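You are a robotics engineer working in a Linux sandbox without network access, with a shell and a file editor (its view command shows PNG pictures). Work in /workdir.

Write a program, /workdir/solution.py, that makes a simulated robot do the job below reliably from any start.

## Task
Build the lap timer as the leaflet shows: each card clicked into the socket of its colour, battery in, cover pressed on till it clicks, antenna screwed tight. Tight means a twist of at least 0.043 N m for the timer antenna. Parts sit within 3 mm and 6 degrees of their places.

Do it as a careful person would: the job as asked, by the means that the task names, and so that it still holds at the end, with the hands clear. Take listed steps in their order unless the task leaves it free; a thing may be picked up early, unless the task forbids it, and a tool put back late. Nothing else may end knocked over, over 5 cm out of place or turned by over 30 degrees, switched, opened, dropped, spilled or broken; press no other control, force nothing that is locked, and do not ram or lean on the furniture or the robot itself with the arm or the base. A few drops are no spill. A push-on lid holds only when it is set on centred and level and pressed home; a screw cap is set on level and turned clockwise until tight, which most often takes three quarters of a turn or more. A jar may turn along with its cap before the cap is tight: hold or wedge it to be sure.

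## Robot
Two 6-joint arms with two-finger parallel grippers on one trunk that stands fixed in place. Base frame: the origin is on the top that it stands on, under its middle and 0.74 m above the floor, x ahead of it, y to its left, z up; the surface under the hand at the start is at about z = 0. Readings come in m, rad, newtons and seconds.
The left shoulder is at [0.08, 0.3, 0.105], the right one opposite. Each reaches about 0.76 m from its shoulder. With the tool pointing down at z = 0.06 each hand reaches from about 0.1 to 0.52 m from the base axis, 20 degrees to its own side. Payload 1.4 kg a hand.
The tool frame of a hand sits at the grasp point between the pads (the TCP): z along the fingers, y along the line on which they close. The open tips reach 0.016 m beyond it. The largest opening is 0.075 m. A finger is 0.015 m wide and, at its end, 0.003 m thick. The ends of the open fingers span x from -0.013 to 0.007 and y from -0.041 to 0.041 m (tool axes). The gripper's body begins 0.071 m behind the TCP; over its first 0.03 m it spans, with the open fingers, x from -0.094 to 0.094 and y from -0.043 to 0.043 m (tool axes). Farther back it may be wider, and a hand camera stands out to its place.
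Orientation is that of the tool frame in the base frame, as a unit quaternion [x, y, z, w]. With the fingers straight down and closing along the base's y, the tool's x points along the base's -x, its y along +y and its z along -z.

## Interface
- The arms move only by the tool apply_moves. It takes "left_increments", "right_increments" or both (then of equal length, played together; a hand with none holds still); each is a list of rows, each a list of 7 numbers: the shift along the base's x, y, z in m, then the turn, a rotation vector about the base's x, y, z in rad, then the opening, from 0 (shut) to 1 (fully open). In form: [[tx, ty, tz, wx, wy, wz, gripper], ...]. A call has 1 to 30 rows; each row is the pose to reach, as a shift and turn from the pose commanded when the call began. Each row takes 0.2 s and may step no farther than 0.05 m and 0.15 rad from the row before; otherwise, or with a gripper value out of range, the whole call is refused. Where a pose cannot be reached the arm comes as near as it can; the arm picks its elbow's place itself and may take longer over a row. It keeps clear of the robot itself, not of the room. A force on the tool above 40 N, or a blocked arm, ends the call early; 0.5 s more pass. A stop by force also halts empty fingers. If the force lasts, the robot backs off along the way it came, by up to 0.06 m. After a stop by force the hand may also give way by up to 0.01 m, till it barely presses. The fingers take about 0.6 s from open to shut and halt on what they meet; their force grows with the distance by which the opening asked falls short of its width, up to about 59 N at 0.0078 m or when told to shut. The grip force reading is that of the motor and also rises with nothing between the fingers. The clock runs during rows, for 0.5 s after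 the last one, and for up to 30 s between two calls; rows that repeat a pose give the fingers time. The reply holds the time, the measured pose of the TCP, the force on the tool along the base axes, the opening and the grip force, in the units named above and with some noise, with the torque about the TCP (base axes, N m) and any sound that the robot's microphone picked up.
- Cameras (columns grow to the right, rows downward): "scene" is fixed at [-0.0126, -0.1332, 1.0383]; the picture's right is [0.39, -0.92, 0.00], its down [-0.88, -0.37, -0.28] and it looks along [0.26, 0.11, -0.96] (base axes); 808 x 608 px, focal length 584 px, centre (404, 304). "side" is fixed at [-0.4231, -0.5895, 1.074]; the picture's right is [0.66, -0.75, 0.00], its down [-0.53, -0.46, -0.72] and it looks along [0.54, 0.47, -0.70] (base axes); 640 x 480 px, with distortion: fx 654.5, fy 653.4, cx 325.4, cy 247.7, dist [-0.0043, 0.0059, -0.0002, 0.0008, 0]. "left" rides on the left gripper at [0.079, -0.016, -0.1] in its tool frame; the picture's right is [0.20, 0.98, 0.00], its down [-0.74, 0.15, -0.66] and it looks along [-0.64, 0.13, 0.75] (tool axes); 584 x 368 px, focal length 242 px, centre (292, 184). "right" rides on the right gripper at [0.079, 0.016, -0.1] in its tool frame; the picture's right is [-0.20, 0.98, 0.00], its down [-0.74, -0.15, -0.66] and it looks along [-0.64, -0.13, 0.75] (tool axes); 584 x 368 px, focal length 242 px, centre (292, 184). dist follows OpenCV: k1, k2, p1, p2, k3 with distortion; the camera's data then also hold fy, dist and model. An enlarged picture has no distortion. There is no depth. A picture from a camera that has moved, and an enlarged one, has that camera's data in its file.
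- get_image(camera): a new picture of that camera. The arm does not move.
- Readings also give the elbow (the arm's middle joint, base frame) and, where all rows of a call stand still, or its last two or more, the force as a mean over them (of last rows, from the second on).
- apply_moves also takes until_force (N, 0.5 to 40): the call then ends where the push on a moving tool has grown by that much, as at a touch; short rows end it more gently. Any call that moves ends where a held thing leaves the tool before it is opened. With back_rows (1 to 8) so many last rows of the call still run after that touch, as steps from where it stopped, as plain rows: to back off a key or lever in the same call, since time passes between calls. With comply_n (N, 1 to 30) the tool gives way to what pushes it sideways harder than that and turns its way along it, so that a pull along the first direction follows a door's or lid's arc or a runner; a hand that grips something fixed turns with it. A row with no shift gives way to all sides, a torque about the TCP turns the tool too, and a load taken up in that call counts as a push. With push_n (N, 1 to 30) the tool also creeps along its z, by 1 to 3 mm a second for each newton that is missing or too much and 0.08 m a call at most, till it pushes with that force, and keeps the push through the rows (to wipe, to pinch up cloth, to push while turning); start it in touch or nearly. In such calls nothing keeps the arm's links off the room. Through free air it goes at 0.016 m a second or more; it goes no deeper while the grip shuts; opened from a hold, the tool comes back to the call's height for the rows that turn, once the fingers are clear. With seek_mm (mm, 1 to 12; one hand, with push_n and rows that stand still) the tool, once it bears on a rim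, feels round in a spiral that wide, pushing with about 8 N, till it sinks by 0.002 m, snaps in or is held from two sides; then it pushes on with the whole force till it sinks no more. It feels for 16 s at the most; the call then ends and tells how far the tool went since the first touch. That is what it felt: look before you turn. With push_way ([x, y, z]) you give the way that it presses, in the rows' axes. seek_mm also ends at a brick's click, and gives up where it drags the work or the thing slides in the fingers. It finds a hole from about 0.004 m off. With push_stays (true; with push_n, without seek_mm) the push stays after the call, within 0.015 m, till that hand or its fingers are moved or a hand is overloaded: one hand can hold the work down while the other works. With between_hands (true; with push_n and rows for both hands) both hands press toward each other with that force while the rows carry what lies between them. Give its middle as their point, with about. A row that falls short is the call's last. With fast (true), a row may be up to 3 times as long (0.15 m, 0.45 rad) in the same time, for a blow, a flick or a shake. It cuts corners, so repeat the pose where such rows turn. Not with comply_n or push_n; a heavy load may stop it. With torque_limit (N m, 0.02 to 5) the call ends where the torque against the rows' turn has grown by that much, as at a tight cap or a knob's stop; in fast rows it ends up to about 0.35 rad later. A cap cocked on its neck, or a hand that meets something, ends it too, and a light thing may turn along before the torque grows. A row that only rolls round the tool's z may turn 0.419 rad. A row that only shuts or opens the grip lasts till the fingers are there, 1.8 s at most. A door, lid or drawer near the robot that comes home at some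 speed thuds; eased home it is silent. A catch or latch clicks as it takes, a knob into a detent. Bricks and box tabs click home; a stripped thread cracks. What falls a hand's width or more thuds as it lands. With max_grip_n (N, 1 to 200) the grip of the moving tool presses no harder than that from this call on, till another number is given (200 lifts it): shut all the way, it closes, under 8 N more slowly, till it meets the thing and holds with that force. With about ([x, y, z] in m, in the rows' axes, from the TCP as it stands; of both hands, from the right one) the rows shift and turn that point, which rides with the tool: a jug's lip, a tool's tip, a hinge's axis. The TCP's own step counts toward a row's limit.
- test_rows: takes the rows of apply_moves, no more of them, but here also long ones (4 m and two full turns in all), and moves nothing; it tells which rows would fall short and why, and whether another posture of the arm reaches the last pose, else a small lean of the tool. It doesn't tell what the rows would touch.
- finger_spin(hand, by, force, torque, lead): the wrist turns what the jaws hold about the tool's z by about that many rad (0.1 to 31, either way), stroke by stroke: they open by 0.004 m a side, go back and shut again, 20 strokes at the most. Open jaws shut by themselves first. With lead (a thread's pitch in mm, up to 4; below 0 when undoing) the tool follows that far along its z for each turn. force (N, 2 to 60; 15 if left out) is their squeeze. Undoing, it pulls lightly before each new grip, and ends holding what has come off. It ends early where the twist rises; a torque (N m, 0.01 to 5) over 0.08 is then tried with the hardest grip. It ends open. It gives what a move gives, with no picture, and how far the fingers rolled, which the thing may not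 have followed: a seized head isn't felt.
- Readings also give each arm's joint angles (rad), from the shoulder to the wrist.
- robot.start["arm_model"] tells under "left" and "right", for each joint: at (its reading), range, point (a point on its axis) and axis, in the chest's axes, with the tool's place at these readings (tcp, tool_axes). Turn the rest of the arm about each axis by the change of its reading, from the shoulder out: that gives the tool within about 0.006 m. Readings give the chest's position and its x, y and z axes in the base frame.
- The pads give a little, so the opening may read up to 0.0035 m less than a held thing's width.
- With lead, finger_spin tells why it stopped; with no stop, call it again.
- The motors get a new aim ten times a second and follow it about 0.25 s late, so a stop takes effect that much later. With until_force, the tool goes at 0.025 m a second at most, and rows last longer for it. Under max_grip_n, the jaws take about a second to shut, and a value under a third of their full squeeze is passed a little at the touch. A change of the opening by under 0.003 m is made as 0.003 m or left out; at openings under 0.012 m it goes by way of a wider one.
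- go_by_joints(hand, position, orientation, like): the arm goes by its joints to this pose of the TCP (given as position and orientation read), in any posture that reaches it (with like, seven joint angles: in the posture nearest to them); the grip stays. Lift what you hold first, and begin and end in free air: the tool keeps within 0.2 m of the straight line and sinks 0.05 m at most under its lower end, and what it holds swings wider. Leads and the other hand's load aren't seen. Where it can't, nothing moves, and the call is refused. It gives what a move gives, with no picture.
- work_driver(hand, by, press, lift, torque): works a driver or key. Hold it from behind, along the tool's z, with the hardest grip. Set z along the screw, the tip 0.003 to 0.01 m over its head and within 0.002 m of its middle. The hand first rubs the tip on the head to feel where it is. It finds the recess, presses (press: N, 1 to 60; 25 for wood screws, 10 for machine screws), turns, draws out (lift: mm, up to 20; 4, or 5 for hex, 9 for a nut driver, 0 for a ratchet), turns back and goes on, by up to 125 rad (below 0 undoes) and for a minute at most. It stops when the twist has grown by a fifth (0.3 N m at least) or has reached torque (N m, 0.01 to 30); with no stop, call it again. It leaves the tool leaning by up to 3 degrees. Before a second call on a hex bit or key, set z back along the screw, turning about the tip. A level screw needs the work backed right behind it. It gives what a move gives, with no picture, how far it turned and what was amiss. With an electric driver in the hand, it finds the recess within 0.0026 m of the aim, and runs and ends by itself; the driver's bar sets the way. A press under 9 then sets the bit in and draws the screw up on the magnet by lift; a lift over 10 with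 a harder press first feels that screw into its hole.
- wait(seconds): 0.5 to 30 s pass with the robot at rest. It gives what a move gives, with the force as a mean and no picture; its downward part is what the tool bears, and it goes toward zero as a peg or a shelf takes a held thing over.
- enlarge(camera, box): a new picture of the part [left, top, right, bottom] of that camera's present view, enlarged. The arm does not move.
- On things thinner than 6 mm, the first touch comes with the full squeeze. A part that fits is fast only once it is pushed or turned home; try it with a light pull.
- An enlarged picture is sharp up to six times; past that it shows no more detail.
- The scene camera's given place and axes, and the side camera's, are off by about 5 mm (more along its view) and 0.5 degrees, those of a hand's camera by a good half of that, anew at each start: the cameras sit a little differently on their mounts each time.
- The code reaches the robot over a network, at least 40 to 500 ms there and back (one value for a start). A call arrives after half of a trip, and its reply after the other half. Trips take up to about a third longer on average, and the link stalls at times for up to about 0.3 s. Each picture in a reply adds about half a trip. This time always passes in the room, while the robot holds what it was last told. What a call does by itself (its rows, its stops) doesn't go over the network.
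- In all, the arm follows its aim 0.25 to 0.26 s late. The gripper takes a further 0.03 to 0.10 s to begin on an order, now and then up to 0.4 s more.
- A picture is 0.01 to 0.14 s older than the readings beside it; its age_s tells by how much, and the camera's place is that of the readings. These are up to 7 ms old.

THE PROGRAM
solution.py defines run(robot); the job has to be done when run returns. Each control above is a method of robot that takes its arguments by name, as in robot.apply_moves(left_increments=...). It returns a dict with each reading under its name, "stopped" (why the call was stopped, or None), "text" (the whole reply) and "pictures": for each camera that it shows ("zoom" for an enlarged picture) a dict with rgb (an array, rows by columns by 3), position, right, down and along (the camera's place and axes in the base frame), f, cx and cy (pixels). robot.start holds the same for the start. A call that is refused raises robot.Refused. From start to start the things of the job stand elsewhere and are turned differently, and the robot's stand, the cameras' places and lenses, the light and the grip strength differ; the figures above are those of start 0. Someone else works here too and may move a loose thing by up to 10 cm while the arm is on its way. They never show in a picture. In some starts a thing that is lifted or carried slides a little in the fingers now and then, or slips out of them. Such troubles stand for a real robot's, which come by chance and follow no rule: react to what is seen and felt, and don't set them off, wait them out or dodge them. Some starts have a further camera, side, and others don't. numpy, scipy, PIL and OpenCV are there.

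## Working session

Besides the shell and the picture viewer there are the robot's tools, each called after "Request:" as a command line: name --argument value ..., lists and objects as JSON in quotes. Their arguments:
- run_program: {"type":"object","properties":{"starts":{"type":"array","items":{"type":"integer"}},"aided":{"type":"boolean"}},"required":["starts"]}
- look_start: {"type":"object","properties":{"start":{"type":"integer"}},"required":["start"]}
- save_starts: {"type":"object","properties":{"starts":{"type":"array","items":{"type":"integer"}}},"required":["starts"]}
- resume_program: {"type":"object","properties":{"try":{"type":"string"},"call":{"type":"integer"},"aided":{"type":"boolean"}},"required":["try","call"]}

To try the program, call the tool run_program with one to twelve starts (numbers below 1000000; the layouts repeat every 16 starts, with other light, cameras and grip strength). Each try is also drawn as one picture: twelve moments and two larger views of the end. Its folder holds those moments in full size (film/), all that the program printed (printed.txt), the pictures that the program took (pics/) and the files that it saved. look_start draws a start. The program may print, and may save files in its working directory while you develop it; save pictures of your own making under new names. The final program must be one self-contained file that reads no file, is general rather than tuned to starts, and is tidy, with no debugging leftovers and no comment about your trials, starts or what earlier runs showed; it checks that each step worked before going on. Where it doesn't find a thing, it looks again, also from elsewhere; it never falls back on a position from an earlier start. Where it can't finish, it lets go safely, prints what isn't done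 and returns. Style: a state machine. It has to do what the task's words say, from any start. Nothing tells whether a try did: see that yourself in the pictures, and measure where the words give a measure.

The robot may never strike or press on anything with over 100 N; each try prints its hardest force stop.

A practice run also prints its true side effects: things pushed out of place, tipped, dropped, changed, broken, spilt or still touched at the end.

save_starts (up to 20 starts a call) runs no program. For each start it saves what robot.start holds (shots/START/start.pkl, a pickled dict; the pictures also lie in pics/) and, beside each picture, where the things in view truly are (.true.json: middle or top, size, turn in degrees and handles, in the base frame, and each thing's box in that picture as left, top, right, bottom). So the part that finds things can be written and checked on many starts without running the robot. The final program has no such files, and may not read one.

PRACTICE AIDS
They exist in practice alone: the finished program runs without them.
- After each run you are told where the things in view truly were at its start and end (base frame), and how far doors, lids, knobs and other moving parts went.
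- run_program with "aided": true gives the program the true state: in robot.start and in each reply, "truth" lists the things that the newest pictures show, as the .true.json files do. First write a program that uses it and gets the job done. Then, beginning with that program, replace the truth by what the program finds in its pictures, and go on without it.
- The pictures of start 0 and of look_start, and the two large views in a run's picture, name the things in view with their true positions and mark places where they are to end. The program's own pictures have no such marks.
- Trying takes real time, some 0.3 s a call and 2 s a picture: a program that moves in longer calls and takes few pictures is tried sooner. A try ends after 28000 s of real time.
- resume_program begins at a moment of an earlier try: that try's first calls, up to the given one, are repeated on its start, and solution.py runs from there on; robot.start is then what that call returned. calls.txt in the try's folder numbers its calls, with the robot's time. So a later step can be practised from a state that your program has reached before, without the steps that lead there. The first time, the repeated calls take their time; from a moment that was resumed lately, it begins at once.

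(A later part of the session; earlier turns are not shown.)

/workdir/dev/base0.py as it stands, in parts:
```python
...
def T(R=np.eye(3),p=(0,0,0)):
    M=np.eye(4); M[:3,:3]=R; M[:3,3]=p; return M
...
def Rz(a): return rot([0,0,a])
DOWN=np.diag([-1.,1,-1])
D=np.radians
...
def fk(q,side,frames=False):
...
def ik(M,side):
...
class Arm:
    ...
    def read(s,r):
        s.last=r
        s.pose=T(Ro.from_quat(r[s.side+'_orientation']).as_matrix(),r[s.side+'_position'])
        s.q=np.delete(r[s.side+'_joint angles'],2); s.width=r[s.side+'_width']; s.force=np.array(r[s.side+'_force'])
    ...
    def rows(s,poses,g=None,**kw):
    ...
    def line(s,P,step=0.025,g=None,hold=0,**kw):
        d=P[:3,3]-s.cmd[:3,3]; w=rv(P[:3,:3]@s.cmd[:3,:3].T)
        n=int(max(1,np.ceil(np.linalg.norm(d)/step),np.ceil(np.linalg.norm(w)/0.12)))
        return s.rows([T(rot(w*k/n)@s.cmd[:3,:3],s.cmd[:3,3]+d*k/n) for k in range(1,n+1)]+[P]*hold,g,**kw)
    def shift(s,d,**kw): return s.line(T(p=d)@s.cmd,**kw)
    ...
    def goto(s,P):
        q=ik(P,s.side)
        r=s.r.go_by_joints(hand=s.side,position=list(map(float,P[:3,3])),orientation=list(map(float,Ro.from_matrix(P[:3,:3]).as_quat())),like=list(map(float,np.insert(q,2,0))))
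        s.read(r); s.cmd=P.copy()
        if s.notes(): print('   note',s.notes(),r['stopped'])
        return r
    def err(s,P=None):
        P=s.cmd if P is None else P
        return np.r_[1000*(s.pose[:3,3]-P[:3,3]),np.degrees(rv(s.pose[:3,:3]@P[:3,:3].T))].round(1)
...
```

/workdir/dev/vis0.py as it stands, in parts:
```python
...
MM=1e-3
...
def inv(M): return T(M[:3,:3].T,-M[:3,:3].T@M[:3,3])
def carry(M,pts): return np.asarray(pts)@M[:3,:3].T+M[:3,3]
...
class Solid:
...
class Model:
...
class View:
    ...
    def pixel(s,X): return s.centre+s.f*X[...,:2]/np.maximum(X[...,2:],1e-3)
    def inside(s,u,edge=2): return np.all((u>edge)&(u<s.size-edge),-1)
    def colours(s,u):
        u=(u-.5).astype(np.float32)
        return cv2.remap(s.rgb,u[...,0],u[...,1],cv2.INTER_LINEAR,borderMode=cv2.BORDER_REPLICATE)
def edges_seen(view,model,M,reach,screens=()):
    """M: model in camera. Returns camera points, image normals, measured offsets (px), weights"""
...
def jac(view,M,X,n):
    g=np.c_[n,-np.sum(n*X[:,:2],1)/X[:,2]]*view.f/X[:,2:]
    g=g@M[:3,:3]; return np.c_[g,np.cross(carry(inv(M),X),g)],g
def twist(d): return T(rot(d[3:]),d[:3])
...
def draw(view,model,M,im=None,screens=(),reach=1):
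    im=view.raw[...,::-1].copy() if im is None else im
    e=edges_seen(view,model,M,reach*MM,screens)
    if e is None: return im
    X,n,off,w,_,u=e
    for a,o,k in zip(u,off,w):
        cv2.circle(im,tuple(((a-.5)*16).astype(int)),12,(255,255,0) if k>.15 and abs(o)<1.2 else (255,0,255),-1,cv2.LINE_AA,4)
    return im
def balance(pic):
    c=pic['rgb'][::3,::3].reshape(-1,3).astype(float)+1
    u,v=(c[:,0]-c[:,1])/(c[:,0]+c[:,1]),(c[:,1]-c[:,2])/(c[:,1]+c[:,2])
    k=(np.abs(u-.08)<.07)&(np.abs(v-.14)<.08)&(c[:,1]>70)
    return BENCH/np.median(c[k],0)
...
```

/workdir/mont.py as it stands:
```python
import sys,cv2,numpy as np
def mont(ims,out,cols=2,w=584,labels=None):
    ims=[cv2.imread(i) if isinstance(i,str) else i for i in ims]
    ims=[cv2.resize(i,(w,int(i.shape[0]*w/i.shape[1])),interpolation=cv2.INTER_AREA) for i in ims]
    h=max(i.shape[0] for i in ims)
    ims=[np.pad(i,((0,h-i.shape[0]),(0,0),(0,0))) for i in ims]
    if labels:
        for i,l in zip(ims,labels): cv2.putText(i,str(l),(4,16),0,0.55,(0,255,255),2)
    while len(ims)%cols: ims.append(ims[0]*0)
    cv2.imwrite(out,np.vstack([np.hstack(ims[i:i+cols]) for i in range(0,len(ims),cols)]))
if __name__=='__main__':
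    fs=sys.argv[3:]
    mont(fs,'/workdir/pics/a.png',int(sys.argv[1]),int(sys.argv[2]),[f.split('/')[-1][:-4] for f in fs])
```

```bash
cd /workdir/dev; cat e3.py; python3 -c "
from bundle import *
d=pickle.load(open('../runs/009_start7/data.pkl','rb'))
for i in range(6,22): print(i,{k:(v if np.size(v)<8 else '..') for k,v in d[i].items() if k!='pic'},d[i]['pic']['f'],d[i]['pic']['cx'],d[i]['pic']['cy'])
mont([d[i]['pic']['rgb'][...,::-1] for i in (6,7,10,11,12,13)],'../pics/a.png',2,700)
"
```

```text
def run(robot):
    L=Arm(robot,'left'); Rr=Arm(robot,'right'); sc=robot.start['pictures']['scene']
    out=[]
    def keep(tag,p,A=L): out.append(dict(tag=tag,pic=p,q=A.q.copy(),pose=A.pose.copy(),w=A.width,side=A.side))
    C=np.array([0.25,0.285,0.01])
    L.goto(T(DOWN,[0.25,0.2,0.14]))
    Rr.shift([0,0,0.03]); Rr.goto(T(Rz(0.9)@Ry(-0.3)@DOWN,[0.3,-0.03,0.17]))
    # low side views of the base: camera on the low side, looking along -y .. +y
    for az,tilt,p in [(90,45,[0.25,0.20,0.085]),(60,45,[0.25,0.2,0.085]),(0,45,[0.30,0.3,0.08]),(0,45,[0.30,0.38,0.1]),(0,45,[0.31,0.22,0.08])]:
        P=T(Rz(D(az))@Ry(D(-tilt))@DOWN,p); q=ik(P,'left'); print(az,q)
        if margin(q)<0.02: continue
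        try: L.goto(T(p=(0,0,0.05))@P); L.line(P)
        except robot.Refused as e: print(e); continue
        w=robot.get_image(camera='left')['pictures']['left']; keep('side',w)
        keep('side',robot.enlarge(camera='left',box=[146,0,438,184])['pictures']['zoom'])
        L.shift([0,0,0.05])
    L.goto(T(Rz(-0.8)@DOWN,[0.2,0.17,0.13]))
    for A in (L,Rr):
        for g in (1,0.6,0.3,0):
            A.grip(g,max_grip_n=5)
            keep('finger',robot.enlarge(camera=A.side,box=[178,105,406,249])['pictures']['zoom'],A)
            keep('fingerw',robot.get_image(camera=A.side)['pictures'][A.side],A)
    c=np.array([0.84,-0.27,-0.47]); c/=np.linalg.norm(c); n=np.array([0.27,-0.53,0.8]); n-=c*(c@n); n/=np.linalg.norm(n); w=np.cross(n,c)
    h=np.array([0.31,0.02,0.085])
    A=T(np.array([-c,w,-n]).T,h+0.004*c); B=T(np.array([np.cross(-n,c),-n,c]).T,h-0.008*c)
    Rr.grip(0.4); L.grip(0.4)
    Rr.goto(A); print(Rr.err())
    L.goto(B@T(p=(0,0,-0.06))); print(L.err())
    keep('ho',robot.get_image(camera='left')['pictures']['left'])
    print(robot.test_rows(left_increments=[[*map(float,0.06*c),0,0,0,0.4]])['text'])
    L.line(B@T(p=(0,0,-0.015)),step=0.01); print(L.err(),L.force)
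    keep('ho',robot.get_image(camera='left')['pictures']['left'])
    L.line(B,step=0.005); print(L.err(),L.force)
    keep('ho',robot.get_image(camera='left')['pictures']['left'])
    keep('ho',robot.get_image(camera='right')['pictures']['right'],Rr)
    keep('ho',zoom(robot,'scene',sc,h,0.25))
    Rr.line(A@T(p=(0,0,-0.04))); print(Rr.err())
    pickle.dump(out,open('data.pkl','wb'))
6 {'tag': 'finger', 'q': array([ 0.757, -0.148,  1.944,  1.344,  1.576, -0.038]), 'pose': '..', 'w': 0.075, 'side': 'left'} 617.5 292.0 201.9
7 {'tag': 'fingerw', 'q': array([ 0.757, -0.148,  1.944,  1.344,  1.576, -0.038]), 'pose': '..', 'w': 0.075, 'side': 'left'} 241.6 292.0 184.0
8 {'tag': 'finger', 'q': array([ 0.759, -0.147,  1.943,  1.344,  1.574, -0.038]), 'pose': '..', 'w': 0.0454, 'side': 'left'} 617.5 292.0 201.9
9 {'tag': 'fingerw', 'q': array([ 0.759, -0.147,  1.943,  1.344,  1.574, -0.038]), 'pose': '..', 'w': 0.0454, 'side': 'left'} 241.6 292.0 184.0
10 {'tag': 'finger', 'q': array([ 0.759, -0.147,  1.943,  1.344,  1.574, -0.038]), 'pose': '..', 'w': 0.0233, 'side': 'left'} 617.5 292.0 201.9
11 {'tag': 'fingerw', 'q': array([ 0.759, -0.147,  1.943,  1.344,  1.574, -0.038]), 'pose': '..', 'w': 0.0233, 'side': 'left'} 241.6 292.0 184.0
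12 {'tag': 'finger', 'q': array([ 0.759, -0.147,  1.941,  1.344,  1.574, -0.038]), 'pose': '..', 'w': 0.0, 'side': 'left'} 617.5 292.0 201.9
13 {'tag': 'fingerw', 'q': array([ 0.759, -0.147,  1.941,  1.344,  1.574, -0.038]), 'pose': '..', 'w': 0.0, 'side': 'left'} 241.6 292.0 184.0
14 {'tag': 'finger', 'q': array([ 0.841,  0.258,  1.358,  1.236,  1.55 , -0.056]), 'pose': '..', 'w': 0.075, 'side': 'right'} 617.5 292.0 201.9
15 {'tag': 'fingerw', 'q': array([ 0.841,  0.258,  1.358,  1.236,  1.55 , -0.056]), 'pose': '..', 'w': 0.075, 'side': 'right'} 241.6 292.0 184.0
16 {'tag': 'finger', 'q': array([ 0.841,  0.258,  1.358,  1.236,  1.55 , -0.056]), 'pose': '..', 'w': 0.0454, 'side': 'right'} 617.5 292.0 201.9
17 {'tag': 'fingerw', 'q': array([ 0.841,  0.258,  1.358,  1.236,  1.55 , -0.056]), 'pose': '..', 'w': 0.0454, 'side': 'right'} 241.6 292.0 184.0
18 {'tag': 'finger', 'q': array([ 0.841,  0.258,  1.358,  1.236,  1.55 , -0.056]), 'pose': '..', 'w': 0.0233, 'side': 'right'} 617.5 292.0 201.9
19 {'tag': 'fingerw', 'q': array([ 0.841,  0.258,  1.358,  1.236,  1.55 , -0.056]), 'pose': '..', 'w': 0.0233, 'side': 'right'} 241.6 292.0 184.0
20 {'tag': 'finger', 'q': array([ 0.841,  0.258,  1.358,  1.236,  1.552, -0.056]), 'pose': '..', 'w': 0.0, 'side': 'right'} 617.5 292.0 201.9
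21 {'tag': 'fingerw', 'q': array([ 0.841,  0.258,  1.358,  1.236,  1.552, -0.056]), 'pose': '..', 'w': 0.0, 'side': 'right'} 241.6 292.0 184.0
```

View /workdir/pics/a.png

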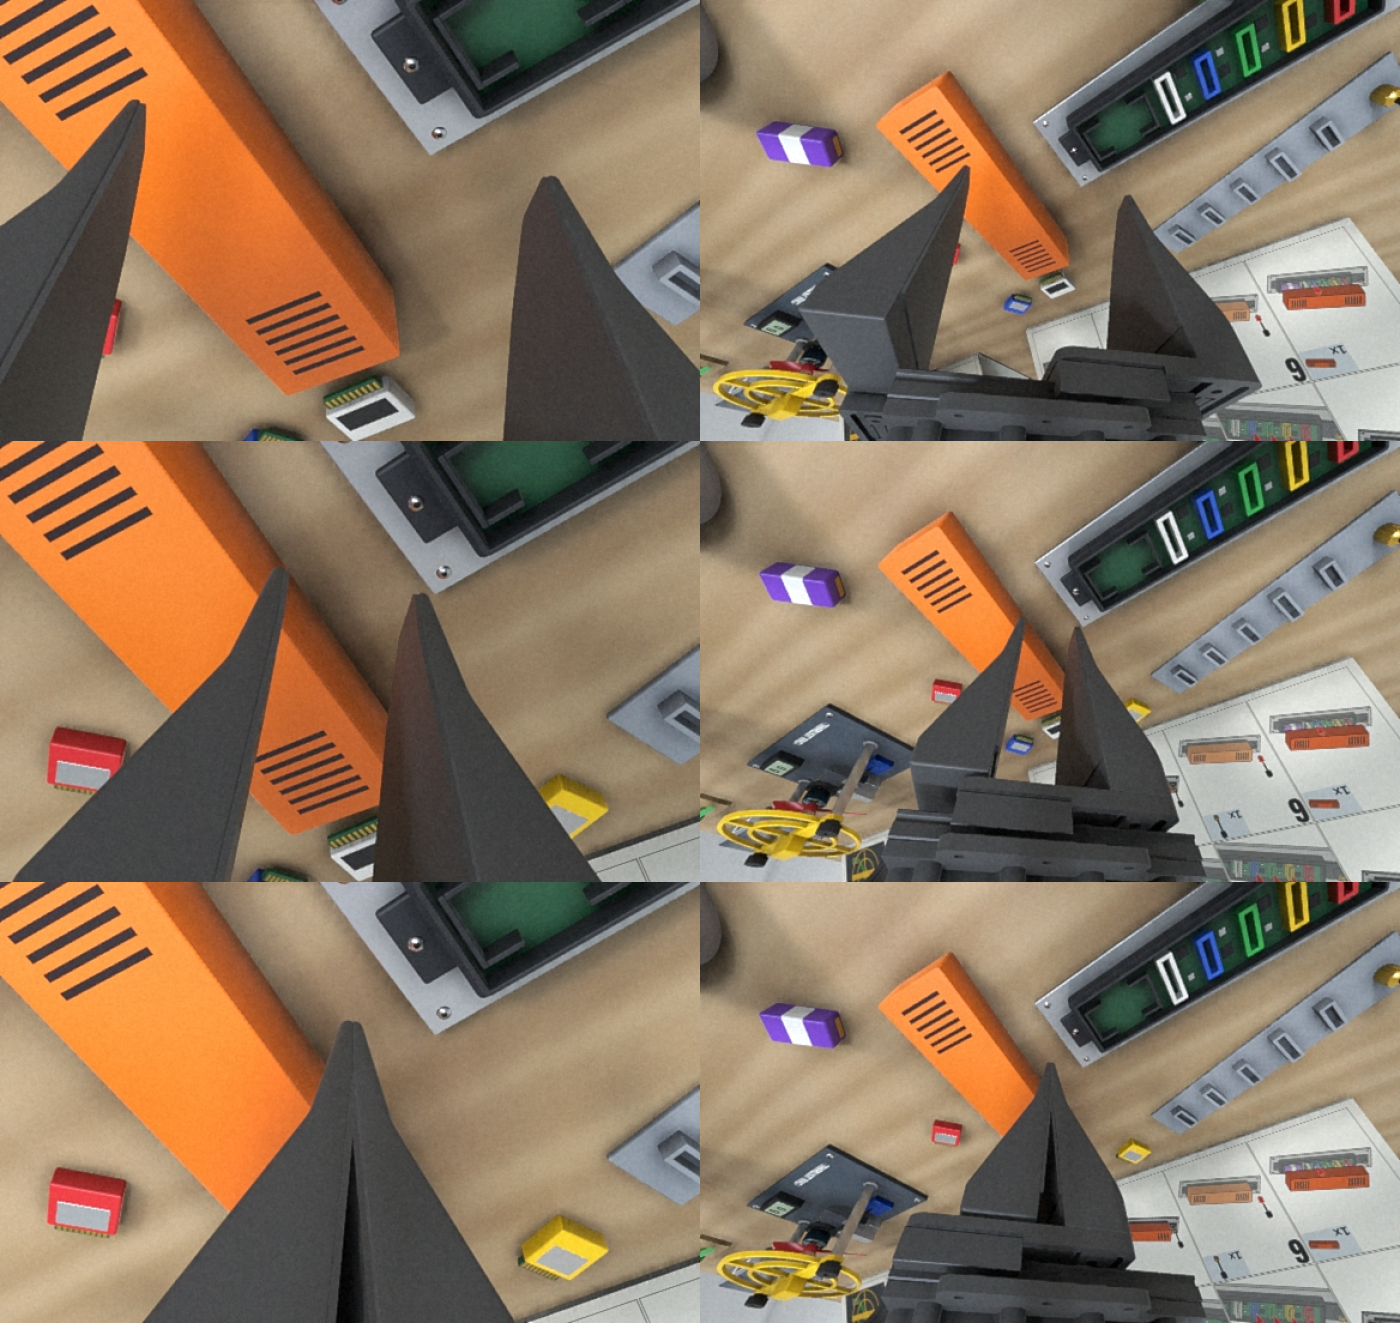

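```bash
cd /workdir/dev; cat > f1.py <<'E'
from bundle import *
d=pickle.load(open('../runs/009_start7/data.pkl','rb'))
ims=[]
for i,y in ((6,1),(6,-1),(14,1),(14,-1),(7,1),(7,-1)):
    e=d[i]; v=View(e['pic'],1); C=inv(e['pose'])@v.pose
    wide=i%2
    res=0.2e-3 if wide else 0.1e-3
    xs,zs=np.meshgrid(np.arange(700)*res-(0.11 if wide else 0.05),np.arange(500)*res-(0.085 if wide else 0.035))
    P=np.stack([xs,0*xs+y*e['w']/2,zs],-1)
    im=np.clip((v.colours(v.pixel(carry(inv(C),P)))/255)**0.6*255,0,255).astype(np.uint8)[...,::-1].copy()
    for k in range(-12,4):
        c=int((k*0.01-xs[0,0])/res); cv2.line(im,(c,0),(c,500),(0,255,255) if k==0 else (255,255,0),1)
        c=int((k*0.01-zs[0,0])/res); cv2.line(im,(0,c),(700,c),(0,255,255) if k==0 else (255,255,0),1)
    ims.append(im)
mont(ims,'../pics/a.png',2,700)
E
python3 f1.py
```

```text
(no output)
```

View /workdir/pics/a.png

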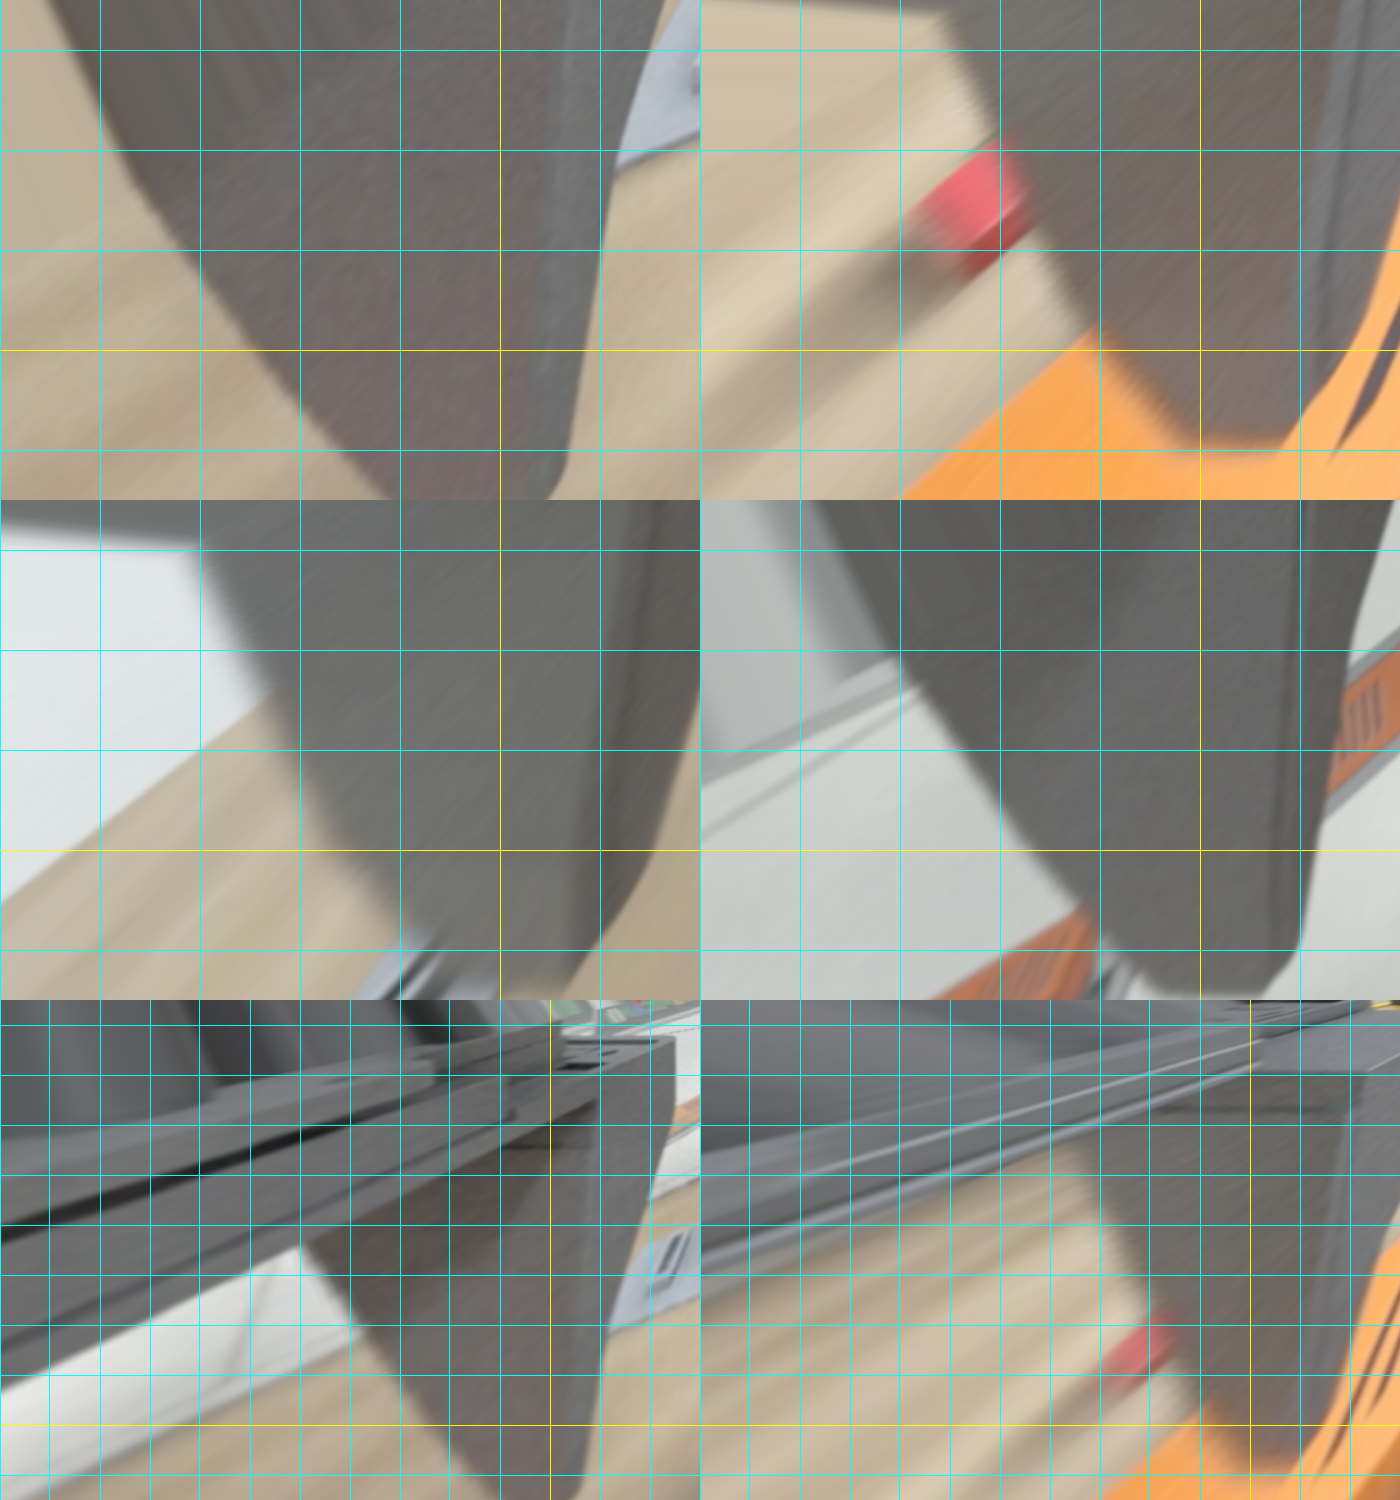

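```bash
cd /workdir/dev; cat > f2.py <<'E'
from bundle import *
import glob
d=pickle.load(open('../runs/009_start7/data.pkl','rb'))
def tool(r,s): return T(Ro.from_quat(r[s+'_orientation']).as_matrix(),r[s+'_position'])
obs=[]
for i in range(6,22,2):
    e=d[i]; v=View(e['pic'],balance(d[i+1]['pic'])); obs.append((v,inv(v.pose)@e['pose'],e['w'],e['side']))
for n in range(0,40):
    r=pickle.load(open(f'../shots/{n}/start.pkl','rb'))
    for s in ('left','right'):
        v=View(r['pictures'][s],balance(r['pictures'][s])); obs.append((v,inv(v.pose)@tool(r,s),r[s+'_width'],(n,s)))
P=dict(z0=13,a0=-6,b0=5,t0=2.5,z1=-8,a1=-24,b1=7,t1=6,z2=-40,a2=-45,b2=9,t2=20,g2=2,c0=1,c1=1,c2=1)
def builder(P,w):
    S=[]
    for s in (1,-1):
        L=[[(P[f'a{k}'],g,P[f'z{k}']),(P[f'b{k}'],g,P[f'z{k}']),(P[f'b{k}']-P[f'c{k}'],P[f't{k}'],P[f'z{k}']),(P[f'a{k}']*.5,P[f't{k}'],P[f'z{k}'])] for k,g in enumerate((0,0,P['g2']))]
        for k in (0,1): S.append(Solid((np.array(L[k]+L[k+1])*MM+[0,w/2,0])*[1,s,1],'black'))
    return Model(S)
G={o[3]:np.zeros(6) for o in obs}
names=[k for k in P if k not in('z2','c0','c1','c2')]; P0=dict(P)
for reach in (5,5,4,4,3,3,2,2,1.5,1.5,1,1,1):
    H=np.eye(len(names))/4; gs=np.array([(P0[k]-P[k])/4 for k in names]); blocks={}; Q=[]; cache={}
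    for v,M0,w,g in obs:
        if w not in cache:
            m=builder(P,w); dP=[]
            for k in names:
                m2=builder({**P,k:P[k]+.01},w); dd=np.zeros_like(m.pts)
                for j,(a,b) in enumerate(zip(m.solids,m2.solids)):
                    for i in np.nonzero(m.owner==j)[0]:
                        c=a.corners; r=c-m.pts[i]; al=r@m.dirs[i]; on=np.nonzero(np.linalg.norm(r-al[:,None]*m.dirs[i],axis=1)<1e-6)[0]
                        p,q=on[al[on].argmin()],on[al[on].argmax()]; t=-al[p]/(al[q]-al[p])
                        dd[i]=((1-t)*(b.corners-c)[p]+t*(b.corners-c)[q])/.01
                dP.append(dd)
            cache[w]=m,dP
        m,dP=cache[w]; C=twist(G[g]); M=C@M0
        e=edges_seen(v,m,M,reach*MM)
        if e is None: continue
        X,n,off,wt,idx,u=e; _,gg=jac(v,M,X,n); gc=gg@M[:3,:3].T; J=np.c_[gc,np.cross(X,gc)]
        wt=wt*(m.pts[idx,2]>-0.036)
        K=np.array([np.sum(gg*a[idx],1) for a in dP]).T
        c=max(.7,reach*.5*v.f/np.median(X[:,2])*MM); k=wt/(1+(off/c)**2)*.2
        Q.append((np.abs(off)<1)[wt>.1].mean())
        b=blocks.setdefault(g,[np.diag(1/np.array([.003]*3+[.005]*3)**2),0,0]); 
        b[0]=b[0]+J.T@(J*k[:,None]); b[1]=b[1]+J.T@(K*k[:,None]); b[2]=b[2]+J.T@(k*off)
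        H+=K.T@(K*k[:,None]); gs+=K.T@(k*off)
    for g,(A,B,r) in blocks.items():
        r=r-G[g]/np.array([.003]*3+[.005]*3)**2; blocks[g][2]=r
        H-=B.T@np.linalg.solve(A,B); gs-=B.T@np.linalg.solve(A,r)
    dp=np.linalg.solve(H,gs)
    for k,x in zip(names,dp): P[k]+=x
    for g,(A,B,r) in blocks.items(): G[g]+=np.linalg.solve(A,r-B@dp)
    print(reach,np.mean(Q[:8]).round(2),np.mean(Q[8:]).round(2))
print({k:round(float(x),2) for k,x in P.items()})
A=np.array(list(G.values()))*([1000]*3+[57.3]*3); print(A[:2],G[7,'left']*1000,G[7,'right']*1000,A[2::2].mean(0),A[3::2].mean(0),A.std(0))
pickle.dump((P,G),open('finger.pkl','wb'))
mont([draw(v,builder(P,w),twist(G[g])@M0) for v,M0,w,g in [obs[i] for i in (0,2,4,6,8,11)]],'../pics/a.png',2,700)
E
time python3 f2.py
```

```text
5 0.18 0.17
5 0.39 0.89
4 0.39 0.97
4 0.4 0.97
3 0.4 0.98
3 0.4 0.98
2 0.41 0.99
2 0.4 0.98
1.5 0.41 0.99
1.5 0.41 0.98
1 0.41 0.99
1 0.44 0.99
1 0.43 0.99
{'z0': 14.66, 'a0': -5.33, 'b0': 7.52, 't0': 3.01, 'z1': -10.01, 'a1': -24.25, 'b1': 8.33, 't1': 6.39, 'z2': -40.0, 'a2': -52.96, 'b2': 9.15, 't2': 17.54, 'g2': 2.49, 'c0': 1.0, 'c1': 1.0, 'c2': 1.0}
[[-1.9509  0.2594  1.6506 -0.2315  0.0999  0.3971]
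 [ 1.0696 -0.2595 -0.6418 -0.2831 -0.3738  0.027 ]] [-1.5025  0.3606  1.0885 -1.0688  0.789   4.9465] [ 0.0493  0.3973 -0.7113 -1.7479 -0.3716 -0.1915] [-0.6438 -0.2195  0.3715  0.0107  0.0205  0.0704] [-0.2923  0.0683 -0.0644  0.0089 -0.0223 -0.0435] [1.7545 1.9558 2.6885 0.0631 0.0667 0.1173]
real	0m44.085s
user	0m43.295s
sys	0m0.639s
```

View /workdir/pics/a.png

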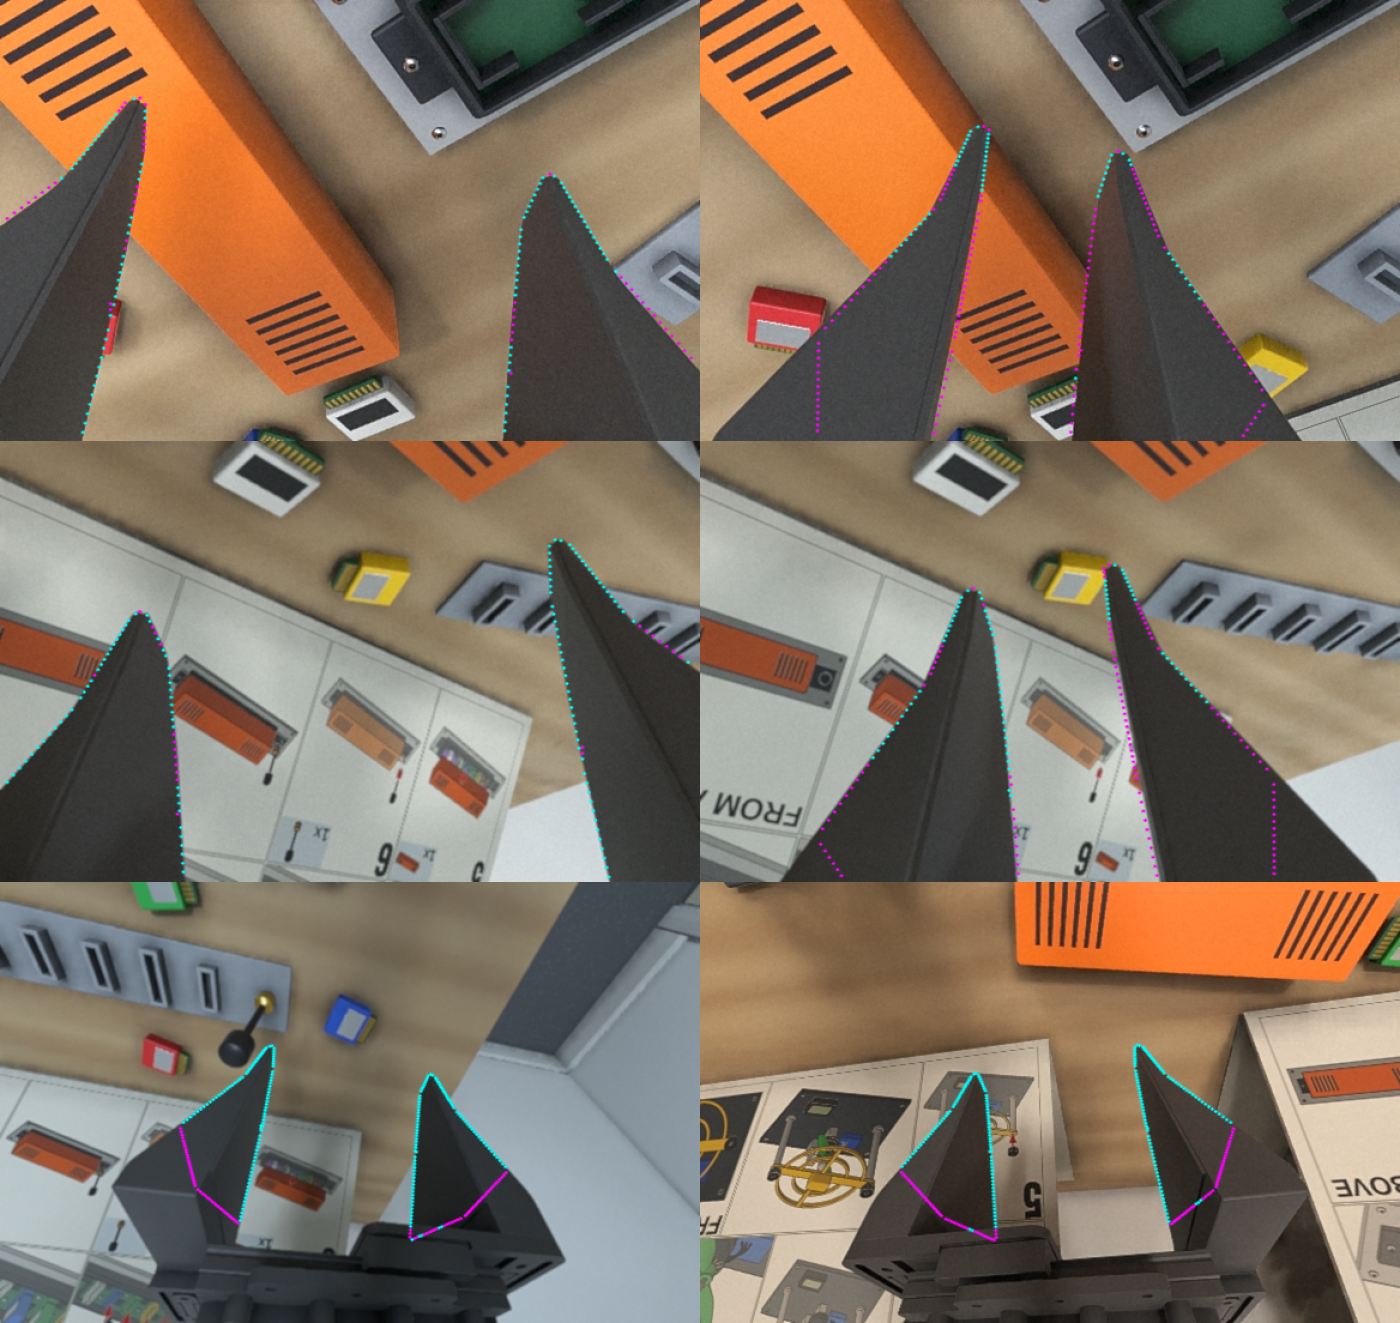

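```bash
cd /workdir/dev; cat > e5.py <<'E'
BAND=np.array([4,10,9,4,6,6])*1e-3
def run(robot):
    rng=np.random.default_rng(1)
    for side,p in (('left',[0.27,0.15,0.11]),):
        A=Arm(robot,side); s=1 if side=='left' else -1
        P0=T(Rz(-0.6*s)@DOWN,p); A.goto(P0)
        for t in range(5):
            P=T(p=rng.uniform(-.012,.012,3))@P0; qt=ik(P,side); A.line(P); log=[A.err(P)[:3]]
            for it in range(6):
                q=ik(A.pose,side); e=qt-q; lag=ik(A.cmd,side)-q
                want=np.where(lag*np.sign(e)>.6*BAND,lag,.8*BAND*np.sign(e))
                A.rows([fk(np.where(np.abs(e)>.0015,qt+want,q+.3*lag),side)]); log.append(A.err(P)[:3])
            print('A',*log)
        for t in range(5):
            P=T(p=rng.uniform(-.012,.012,3))@P0; qt=ik(P,side); A.line(P); log=[A.err(P)[:3]]; aim=qt.copy()
            for it in range(3):
                sg=np.array([1,-1,1,-1,1,1])
                A.rows([fk(aim+k*BAND*sg,side) for k in (2.4,2.4,-2,-2,1.6,1.6,-1.3,-1.3,1.1,1.1,-1,-1,.8,.8,0)]); log.append(A.err(P)[:3])
                aim+=.7*(qt-ik(A.pose,side))
            print('B',*log)
        log=[]
        for t in range(5):
            A.line(T(p=(0,0,.02))@P0,step=.005); log.append(A.err()[:3]); A.line(P0,step=.002); log.append(A.err()[:3])
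        print('up',*log[::2]); print('down',*log[1::2])
        A.goto(P0); print('reset',A.err()); A.goto(P0); print('reset',A.err(),A.last['clock'])
        log=[]
        for t in range(8): A.shift([.00001,0,0]); log.append(A.err()[:3])
        print('tiny',*log)
E
cat base0.py e5.py > ../solution.py
```

```text
(no output)
```

Request:
run_program --starts '[7,13]'

```text
start 7: the program ran to its end; ended at 126 s after 76 calls; force stops 0; side effects: none; picture: runs/011_start7/film.png
truly, at the start (base frame, m): timer battery middle [0.114, 0.003, 0.011], turned 45.0 degrees; red receiver card middle [0.271, -0.011, 0.006], turned -53.0 degrees; yellow receiver card middle [0.427, 0.144, 0.006], turned -67.0 degrees; green receiver card middle [0.191, 0.308, 0.008], turned 169.0 degrees; blue receiver card middle [0.398, -0.007, 0.006], turned -65.0 degrees; white controller card middle [0.394, 0.057, 0.006], turned 178.0 degrees; timer cover middle [0.238, 0.095, 0.019], turned -7.0 degrees; timer antenna middle [0.344, 0.393, 0.045], turned -72.0 degrees; card holder middle [0.374, 0.301, 0.007], turned -72.0 degrees; black thumb nut middle [0.275, -0.32, 0.11], turned -90.0 degrees; propeller guard middle [0.275, -0.238, 0.111], turned -90.0 degrees; broken red propeller middle [0.284, -0.232, 0.071], turned -145.0 degrees; black thumb nut middle [0.275, -0.156, 0.11], turned -90.0 degrees; thrust rig leaflet middle [0.574, -0.37, 0.133], turned -90.0 degrees; lap timer leaflet middle [0.572, 0.158, 0.133], turned -93.0 degrees; scrap tray middle [0.34, -0.56, 0.015], turned -90.0 degrees
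truly, at the end (base frame, m): timer battery middle [0.114, 0.003, 0.011], turned 45.0 degrees; red receiver card middle [0.271, -0.011, 0.006], turned -53.0 degrees; yellow receiver card middle [0.427, 0.144, 0.006], turned -67.0 degrees; green receiver card middle [0.191, 0.308, 0.008], turned 169.0 degrees; blue receiver card middle [0.398, -0.007, 0.006], turned -65.0 degrees; white controller card middle [0.394, 0.057, 0.006], turned 178.0 degrees; timer cover middle [0.238, 0.095, 0.019], turned -7.0 degrees; timer antenna middle [0.344, 0.393, 0.045], turned -72.0 degrees; black thumb nut middle [0.275, -0.32, 0.11], turned -90.0 degrees; propeller guard middle [0.275, -0.238, 0.111], turned -90.0 degrees; broken red propeller middle [0.284, -0.232, 0.071], turned -145.0 degrees; black thumb nut middle [0.275, -0.156, 0.11], turned -90.0 degrees; thrust rig leaflet middle [0.574, -0.37, 0.133], turned -90.0 degrees; card holder middle [0.374, 0.301, 0.007], turned -72.0 degrees; lap timer leaflet middle [0.572, 0.158, 0.133], turned -93.0 degrees; scrap tray middle [0.34, -0.56, 0.015], turned -90.0 degrees
A [-1.1 -2.7 -0.9] [0.2 0.4 0.4] [-1.2 -0.1 -2.5] [-0.7  0.5 -0.6] [ 0.4 -0.7 -0.5] [ 0.2 -0.3 -0.4] [-1.2  0.8 -0.2]
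A [-0.4  2.5 -0.5] [-0.2 -0.4  0.8] [0.3 0.1 0.8] [-1.   0.5 -1.5] [-1.  -0.1 -0.9] [ 1.  -0.5  0.8] [0.5 0.1 0.3]
A [ 1.1 -1.3 -1.3] [ 0.2 -0.3 -0.5] [0.8 0.5 0.6] [-1.1  0.5 -0.1] [-0.6  0.4 -0.4] [ 0.5 -0.1 -0.2] [ 0.6 -0.3 -0.1]
A [ 1.7  0.5 -0.1] [0.6 0.  0.1] [-1.6 -0.3 -0.5] [ 2.  -0.8  1.5] [ 0.8 -1.1  0.9] [-0.5  0.6 -0. ] [-0.4  0.7  0.1]
A [-2.4  1.1  1.5] [ 0.5 -0.2  0.5] [ 0.3 -0.   0.6] [-2.3  1.  -1.5] [-0.8  0.3  0.1] [-0.5  0.4  0.1] [-0.1  0.1 -1.1]
B [-0.6  1.9 -0.9] [-0.9  0.3 -0.8] [-0.5  0.2  0.3] [ 0.9 -0.6 -0.5]
B [ 1.   0.1 -1.4] [ 0.2  0.2 -0.4] [-0.7  0.5  1.1] [-0.2 -0.4 -0.4]
B [-1.8  0.7 -3.3] [-0.4  0.2 -0.3] [0.3 0.3 0.2] [-0.2  0.1 -0.2]
B [-2.5 -0.1  1.4] [-0.8  0.3  0. ] [0.4 0.  0.1] [-1.1  0.2 -1. ]
B [-0.1  2.6 -4.7] [-0.5  0.8  0. ] [-0.9  0.  -1. ] [ 0.6 -0.6  0. ]
up [-2.1 -1.  -3.6] [-1.2  0.  -3.8] [-1.4  0.2 -3.6] [-1.1 -0.4 -3.1] [-1.  -0.6 -2.1]
down [-0.9 -1.3  0.9] [-0.7 -0.6  0.6] [-0.7 -0.6  0.7] [-0.8 -0.5  1.2] [-0.8 -0.4  1. ]
reset [-0.3 -1.   1.  -0.1 -0.1 -0.2]
reset [-0.2 -0.7  0.8 -0.1  0.  -0.1] 118.3
tiny [-0.2 -0.7  0.8] [-0.2 -0.6  0.8] [-0.3 -0.6  0.8] [-0.3 -0.6  0.7] [-0.4 -0.6  0.7] [-0.4 -0.6  0.7] [-0.4 -0.5  0.7] [-0.5 -0.5  0.7]

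start 13: the program ran to its end; ended at 126 s after 76 calls; force stops 0; side effects: none; picture: runs/011_start13/film.png
truly, at the start (base frame, m): timer battery middle [0.45, -0.06, 0.011], turned -178.0 degrees; red receiver card middle [0.455, 0.138, 0.006], turned 38.0 degrees; yellow receiver card middle [0.381, -0.025, 0.006], turned 103.0 degrees; green receiver card middle [0.445, 0.267, 0.006], turned -5.0 degrees; blue receiver card middle [0.156, -0.055, 0.006], turned -57.0 degrees; white controller card middle [0.385, 0.063, 0.006], turned 71.0 degrees; timer cover middle [0.386, -0.2, 0.019], turned -35.0 degrees; timer antenna middle [0.375, 0.356, 0.045], turned -90.0 degrees; black thumb nut middle [0.325, -0.306, 0.11], turned -90.0 degrees; card holder middle [0.375, 0.26, 0.007], turned -90.0 degrees; propeller guard middle [0.325, -0.388, 0.111], turned -90.0 degrees; spinner nut middle [0.325, -0.388, 0.086], turned -90.0 degrees; broken red propeller middle [0.334, -0.382, 0.071], turned -145.0 degrees; black thumb nut middle [0.325, -0.47, 0.11], turned -90.0 degrees; lap timer leaflet middle [0.622, 0.118, 0.133], turned -86.0 degrees; thrust rig leaflet middle [0.624, -0.52, 0.133], turned -90.0 degrees
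truly, at the end (base frame, m): timer battery middle [0.45, -0.06, 0.011], turned -178.0 degrees; red receiver card middle [0.455, 0.138, 0.006], turned 38.0 degrees; yellow receiver card middle [0.381, -0.025, 0.006], turned 103.0 degrees; green receiver card middle [0.445, 0.267, 0.006], turned -5.0 degrees; blue receiver card middle [0.156, -0.055, 0.006], turned -57.0 degrees; white controller card middle [0.385, 0.063, 0.006], turned 71.0 degrees; timer cover middle [0.386, -0.2, 0.019], turned -35.0 degrees; timer antenna middle [0.375, 0.356, 0.045], turned -90.0 degrees; black thumb nut middle [0.325, -0.306, 0.11], turned -90.0 degrees; propeller guard middle [0.325, -0.388, 0.111], turned -90.0 degrees; spinner nut middle [0.325, -0.388, 0.086], turned -90.0 degrees; broken red propeller middle [0.334, -0.382, 0.071], turned -145.0 degrees; card holder middle [0.375, 0.26, 0.007], turned -90.0 degrees; black thumb nut middle [0.325, -0.47, 0.11], turned -90.0 degrees; thrust rig leaflet middle [0.624, -0.52, 0.133], turned -90.0 degrees; lap timer leaflet middle [0.622, 0.118, 0.133], turned -86.0 degrees
A [-0.1 -1.3 -0.2] [ 0.4 -0.   0.3] [0.3 0.1 0.2] [-1.   0.2 -0.7] [-0.1 -0.  -0.8] [ 0.2 -0.6  0.1] [ 0.5 -0.2  0.1]
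A [-1.1  1.5 -1.3] [0.2 0.  0. ] [0.5 0.2 0. ] [-0.7  0.7 -0.9] [-0.8  0.4 -0.9] [ 0.4  0.5 -0.2] [ 0.6  0.9 -0.7]
A [ 1.2 -0.1 -2.2] [-0.9  0.6 -0.6] [-0.7  0.5 -0.7] [ 0.1 -0.   0.1] [ 0.2 -0.2  0.3] [ 0.  -0.1  0.3] [ 0.   0.5 -0.2]
A [ 2.3  0.  -1. ] [0.  0.3 0.3] [0.1 0.3 0.2] [0.4 0.5 0.2] [-0.1  0.1  0.2] [0.2 0.2 0.1] [ 0.   0.5 -0.2]
A [-2.3 -0.5  1.7] [ 0.5 -0.1 -0.1] [ 1.  -1.2 -1.2] [-0.6  0.3  0.4] [-0.2 -0.   0.2] [-0.1  0.3  0.1] [-0.   0.4  0.1]
B [-1.3  2.1  0.6] [-0.3  0.6  0.4] [-0.2 -0.3 -0.7] [ 0.5 -0.1  0.1]
B [ 0.6  0.7 -3.3] [ 0.1 -0.3 -0.5] [-0.6  0.  -0.4] [ 0.5  0.1 -0.4]
B [-1.3 -0.3 -4.3] [ 0.1 -0.  -0.4] [-0.1  0.2 -0.3] [-0.6  1.   0.4]
B [-2.3  0.9  2.2] [-0.2  0.1 -0.3] [0.6 0.3 0.9] [-0.4 -0.3 -0.3]
B [-0.7  0.5 -6.2] [-0.7  0.4 -1.3] [ 1.1 -0.2  1. ] [-0.2  0.2  0.1]
up [-1.6 -0.7 -2.6] [-0.8  0.3 -2.7] [-1.   0.6 -1.4] [-0.5  0.5 -1.5] [ 0.   0.4 -1.8]
down [ 0.5 -0.3  1.8] [0.5 0.  1.8] [ 0.8 -0.6  2.3] [ 0.8 -0.4  1.8] [ 1.2 -0.7  2.6]
reset [ 0.4 -0.1  1.4  0.   0.  -0.2]
reset [ 0.2 -0.4  1.4  0.   0.  -0.2] 118.8
tiny [ 0.2 -0.4  1.4] [ 0.2 -0.3  1.4] [ 0.2 -0.3  1.4] [ 0.2 -0.3  1.4] [ 0.  -0.3  1.3] [ 0.  -0.3  1.3] [ 0.  -0.3  1.3] [ 0.  -0.3  1.3]
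```

```bash
cd /workdir/dev; cat > b1.py <<'E'
from bundle import *
import json
ims=[]
for n in range(0,32):
    r=pickle.load(open(f'../shots/{n}/start.pkl','rb'))
    import glob
    tr=json.load(open(glob.glob(f'../shots/{n}/**/*scene*.true.json',recursive=True)[0]))
    if n==0: print(str(tr)[:700])
    things=tr if isinstance(tr,list) else tr.get('things',tr)
    b=[t for t in things if 'battery' in t['name']]
    if not b: continue
    b=b[0]; p=np.array(b['middle']); yaw=[v for k,v in b.items() if 'turn' in k][0]
    for cam in ('left','right','side'):
        v=View(r['pictures'][cam],1); X=carry(inv(v.pose),p); u=v.pixel(X)
        if X[2]<0.05 or not v.inside(u,15): continue
        d=v.pose[:3,3]-p; d/=np.linalg.norm(d); f=d@[np.cos(D(yaw)),np.sin(D(yaw)),0]
        if abs(f)<0.5: continue
        h=0.04*v.f/X[2]; im=cv2.resize(cv2.getRectSubPix(v.raw[...,::-1].copy(),(int(2*h),int(2*h)),tuple(map(float,u))),(140,140),interpolation=cv2.INTER_CUBIC)
        cv2.putText(im,f'{n}{cam[0]} {f:+.1f}',(2,14),0,.5,(0,0,255),1); ims.append((f,im))
ims.sort(key=lambda a:a[0])
mont([i for _,i in ims[:10]+ims[-10:]],'../pics/a.png',10,140)
E
python3 b1.py
```

```text
{'time_s': 0.0, 'things': [{'name': 'timer battery', 'centre': [0.121, -0.086, 0.011], 'size': [0.046, 0.024, 0.022], 'yaw': -23.0, 'tilt': 0, 'foot_top_z': [0.0, 0.022], 'box': [394, 383, 421, 411]}, {'name': 'red receiver card', 'centre': [0.483, 0.148, 0.006], 'size': [0.011, 0.03, 0.034], 'yaw': 73.0, 'tilt': 90, 'foot_top_z': [0.0, 0.011], 'box': [360, 172, 382, 192]}, {'name': 'yellow receiver card', 'centre': [0.321, -0.065, 0.006], 'size': [0.011, 0.03, 0.034], 'yaw': -164.0, 'tilt': 90, 'foot_top_z': [0.0, 0.011], 'box': [431, 284, 449, 304]}, {'name': 'green receiver card', 'centre': [0.352, 0.17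, 0.006], 'size': [0.011, 0.03, 0.034], 'yaw': -78.0, 'tilt': 90, 'foot_top_z': [0.0, 0Traceback (most recent call last):
  File "/workdir/dev/b1.py", line 12, in <module>
    b=b[0]; p=np.array(b['middle']); yaw=[v for k,v in b.items() if 'turn' in k][0]
                       ~^^^^^^^^^^
KeyError: 'middle'
```

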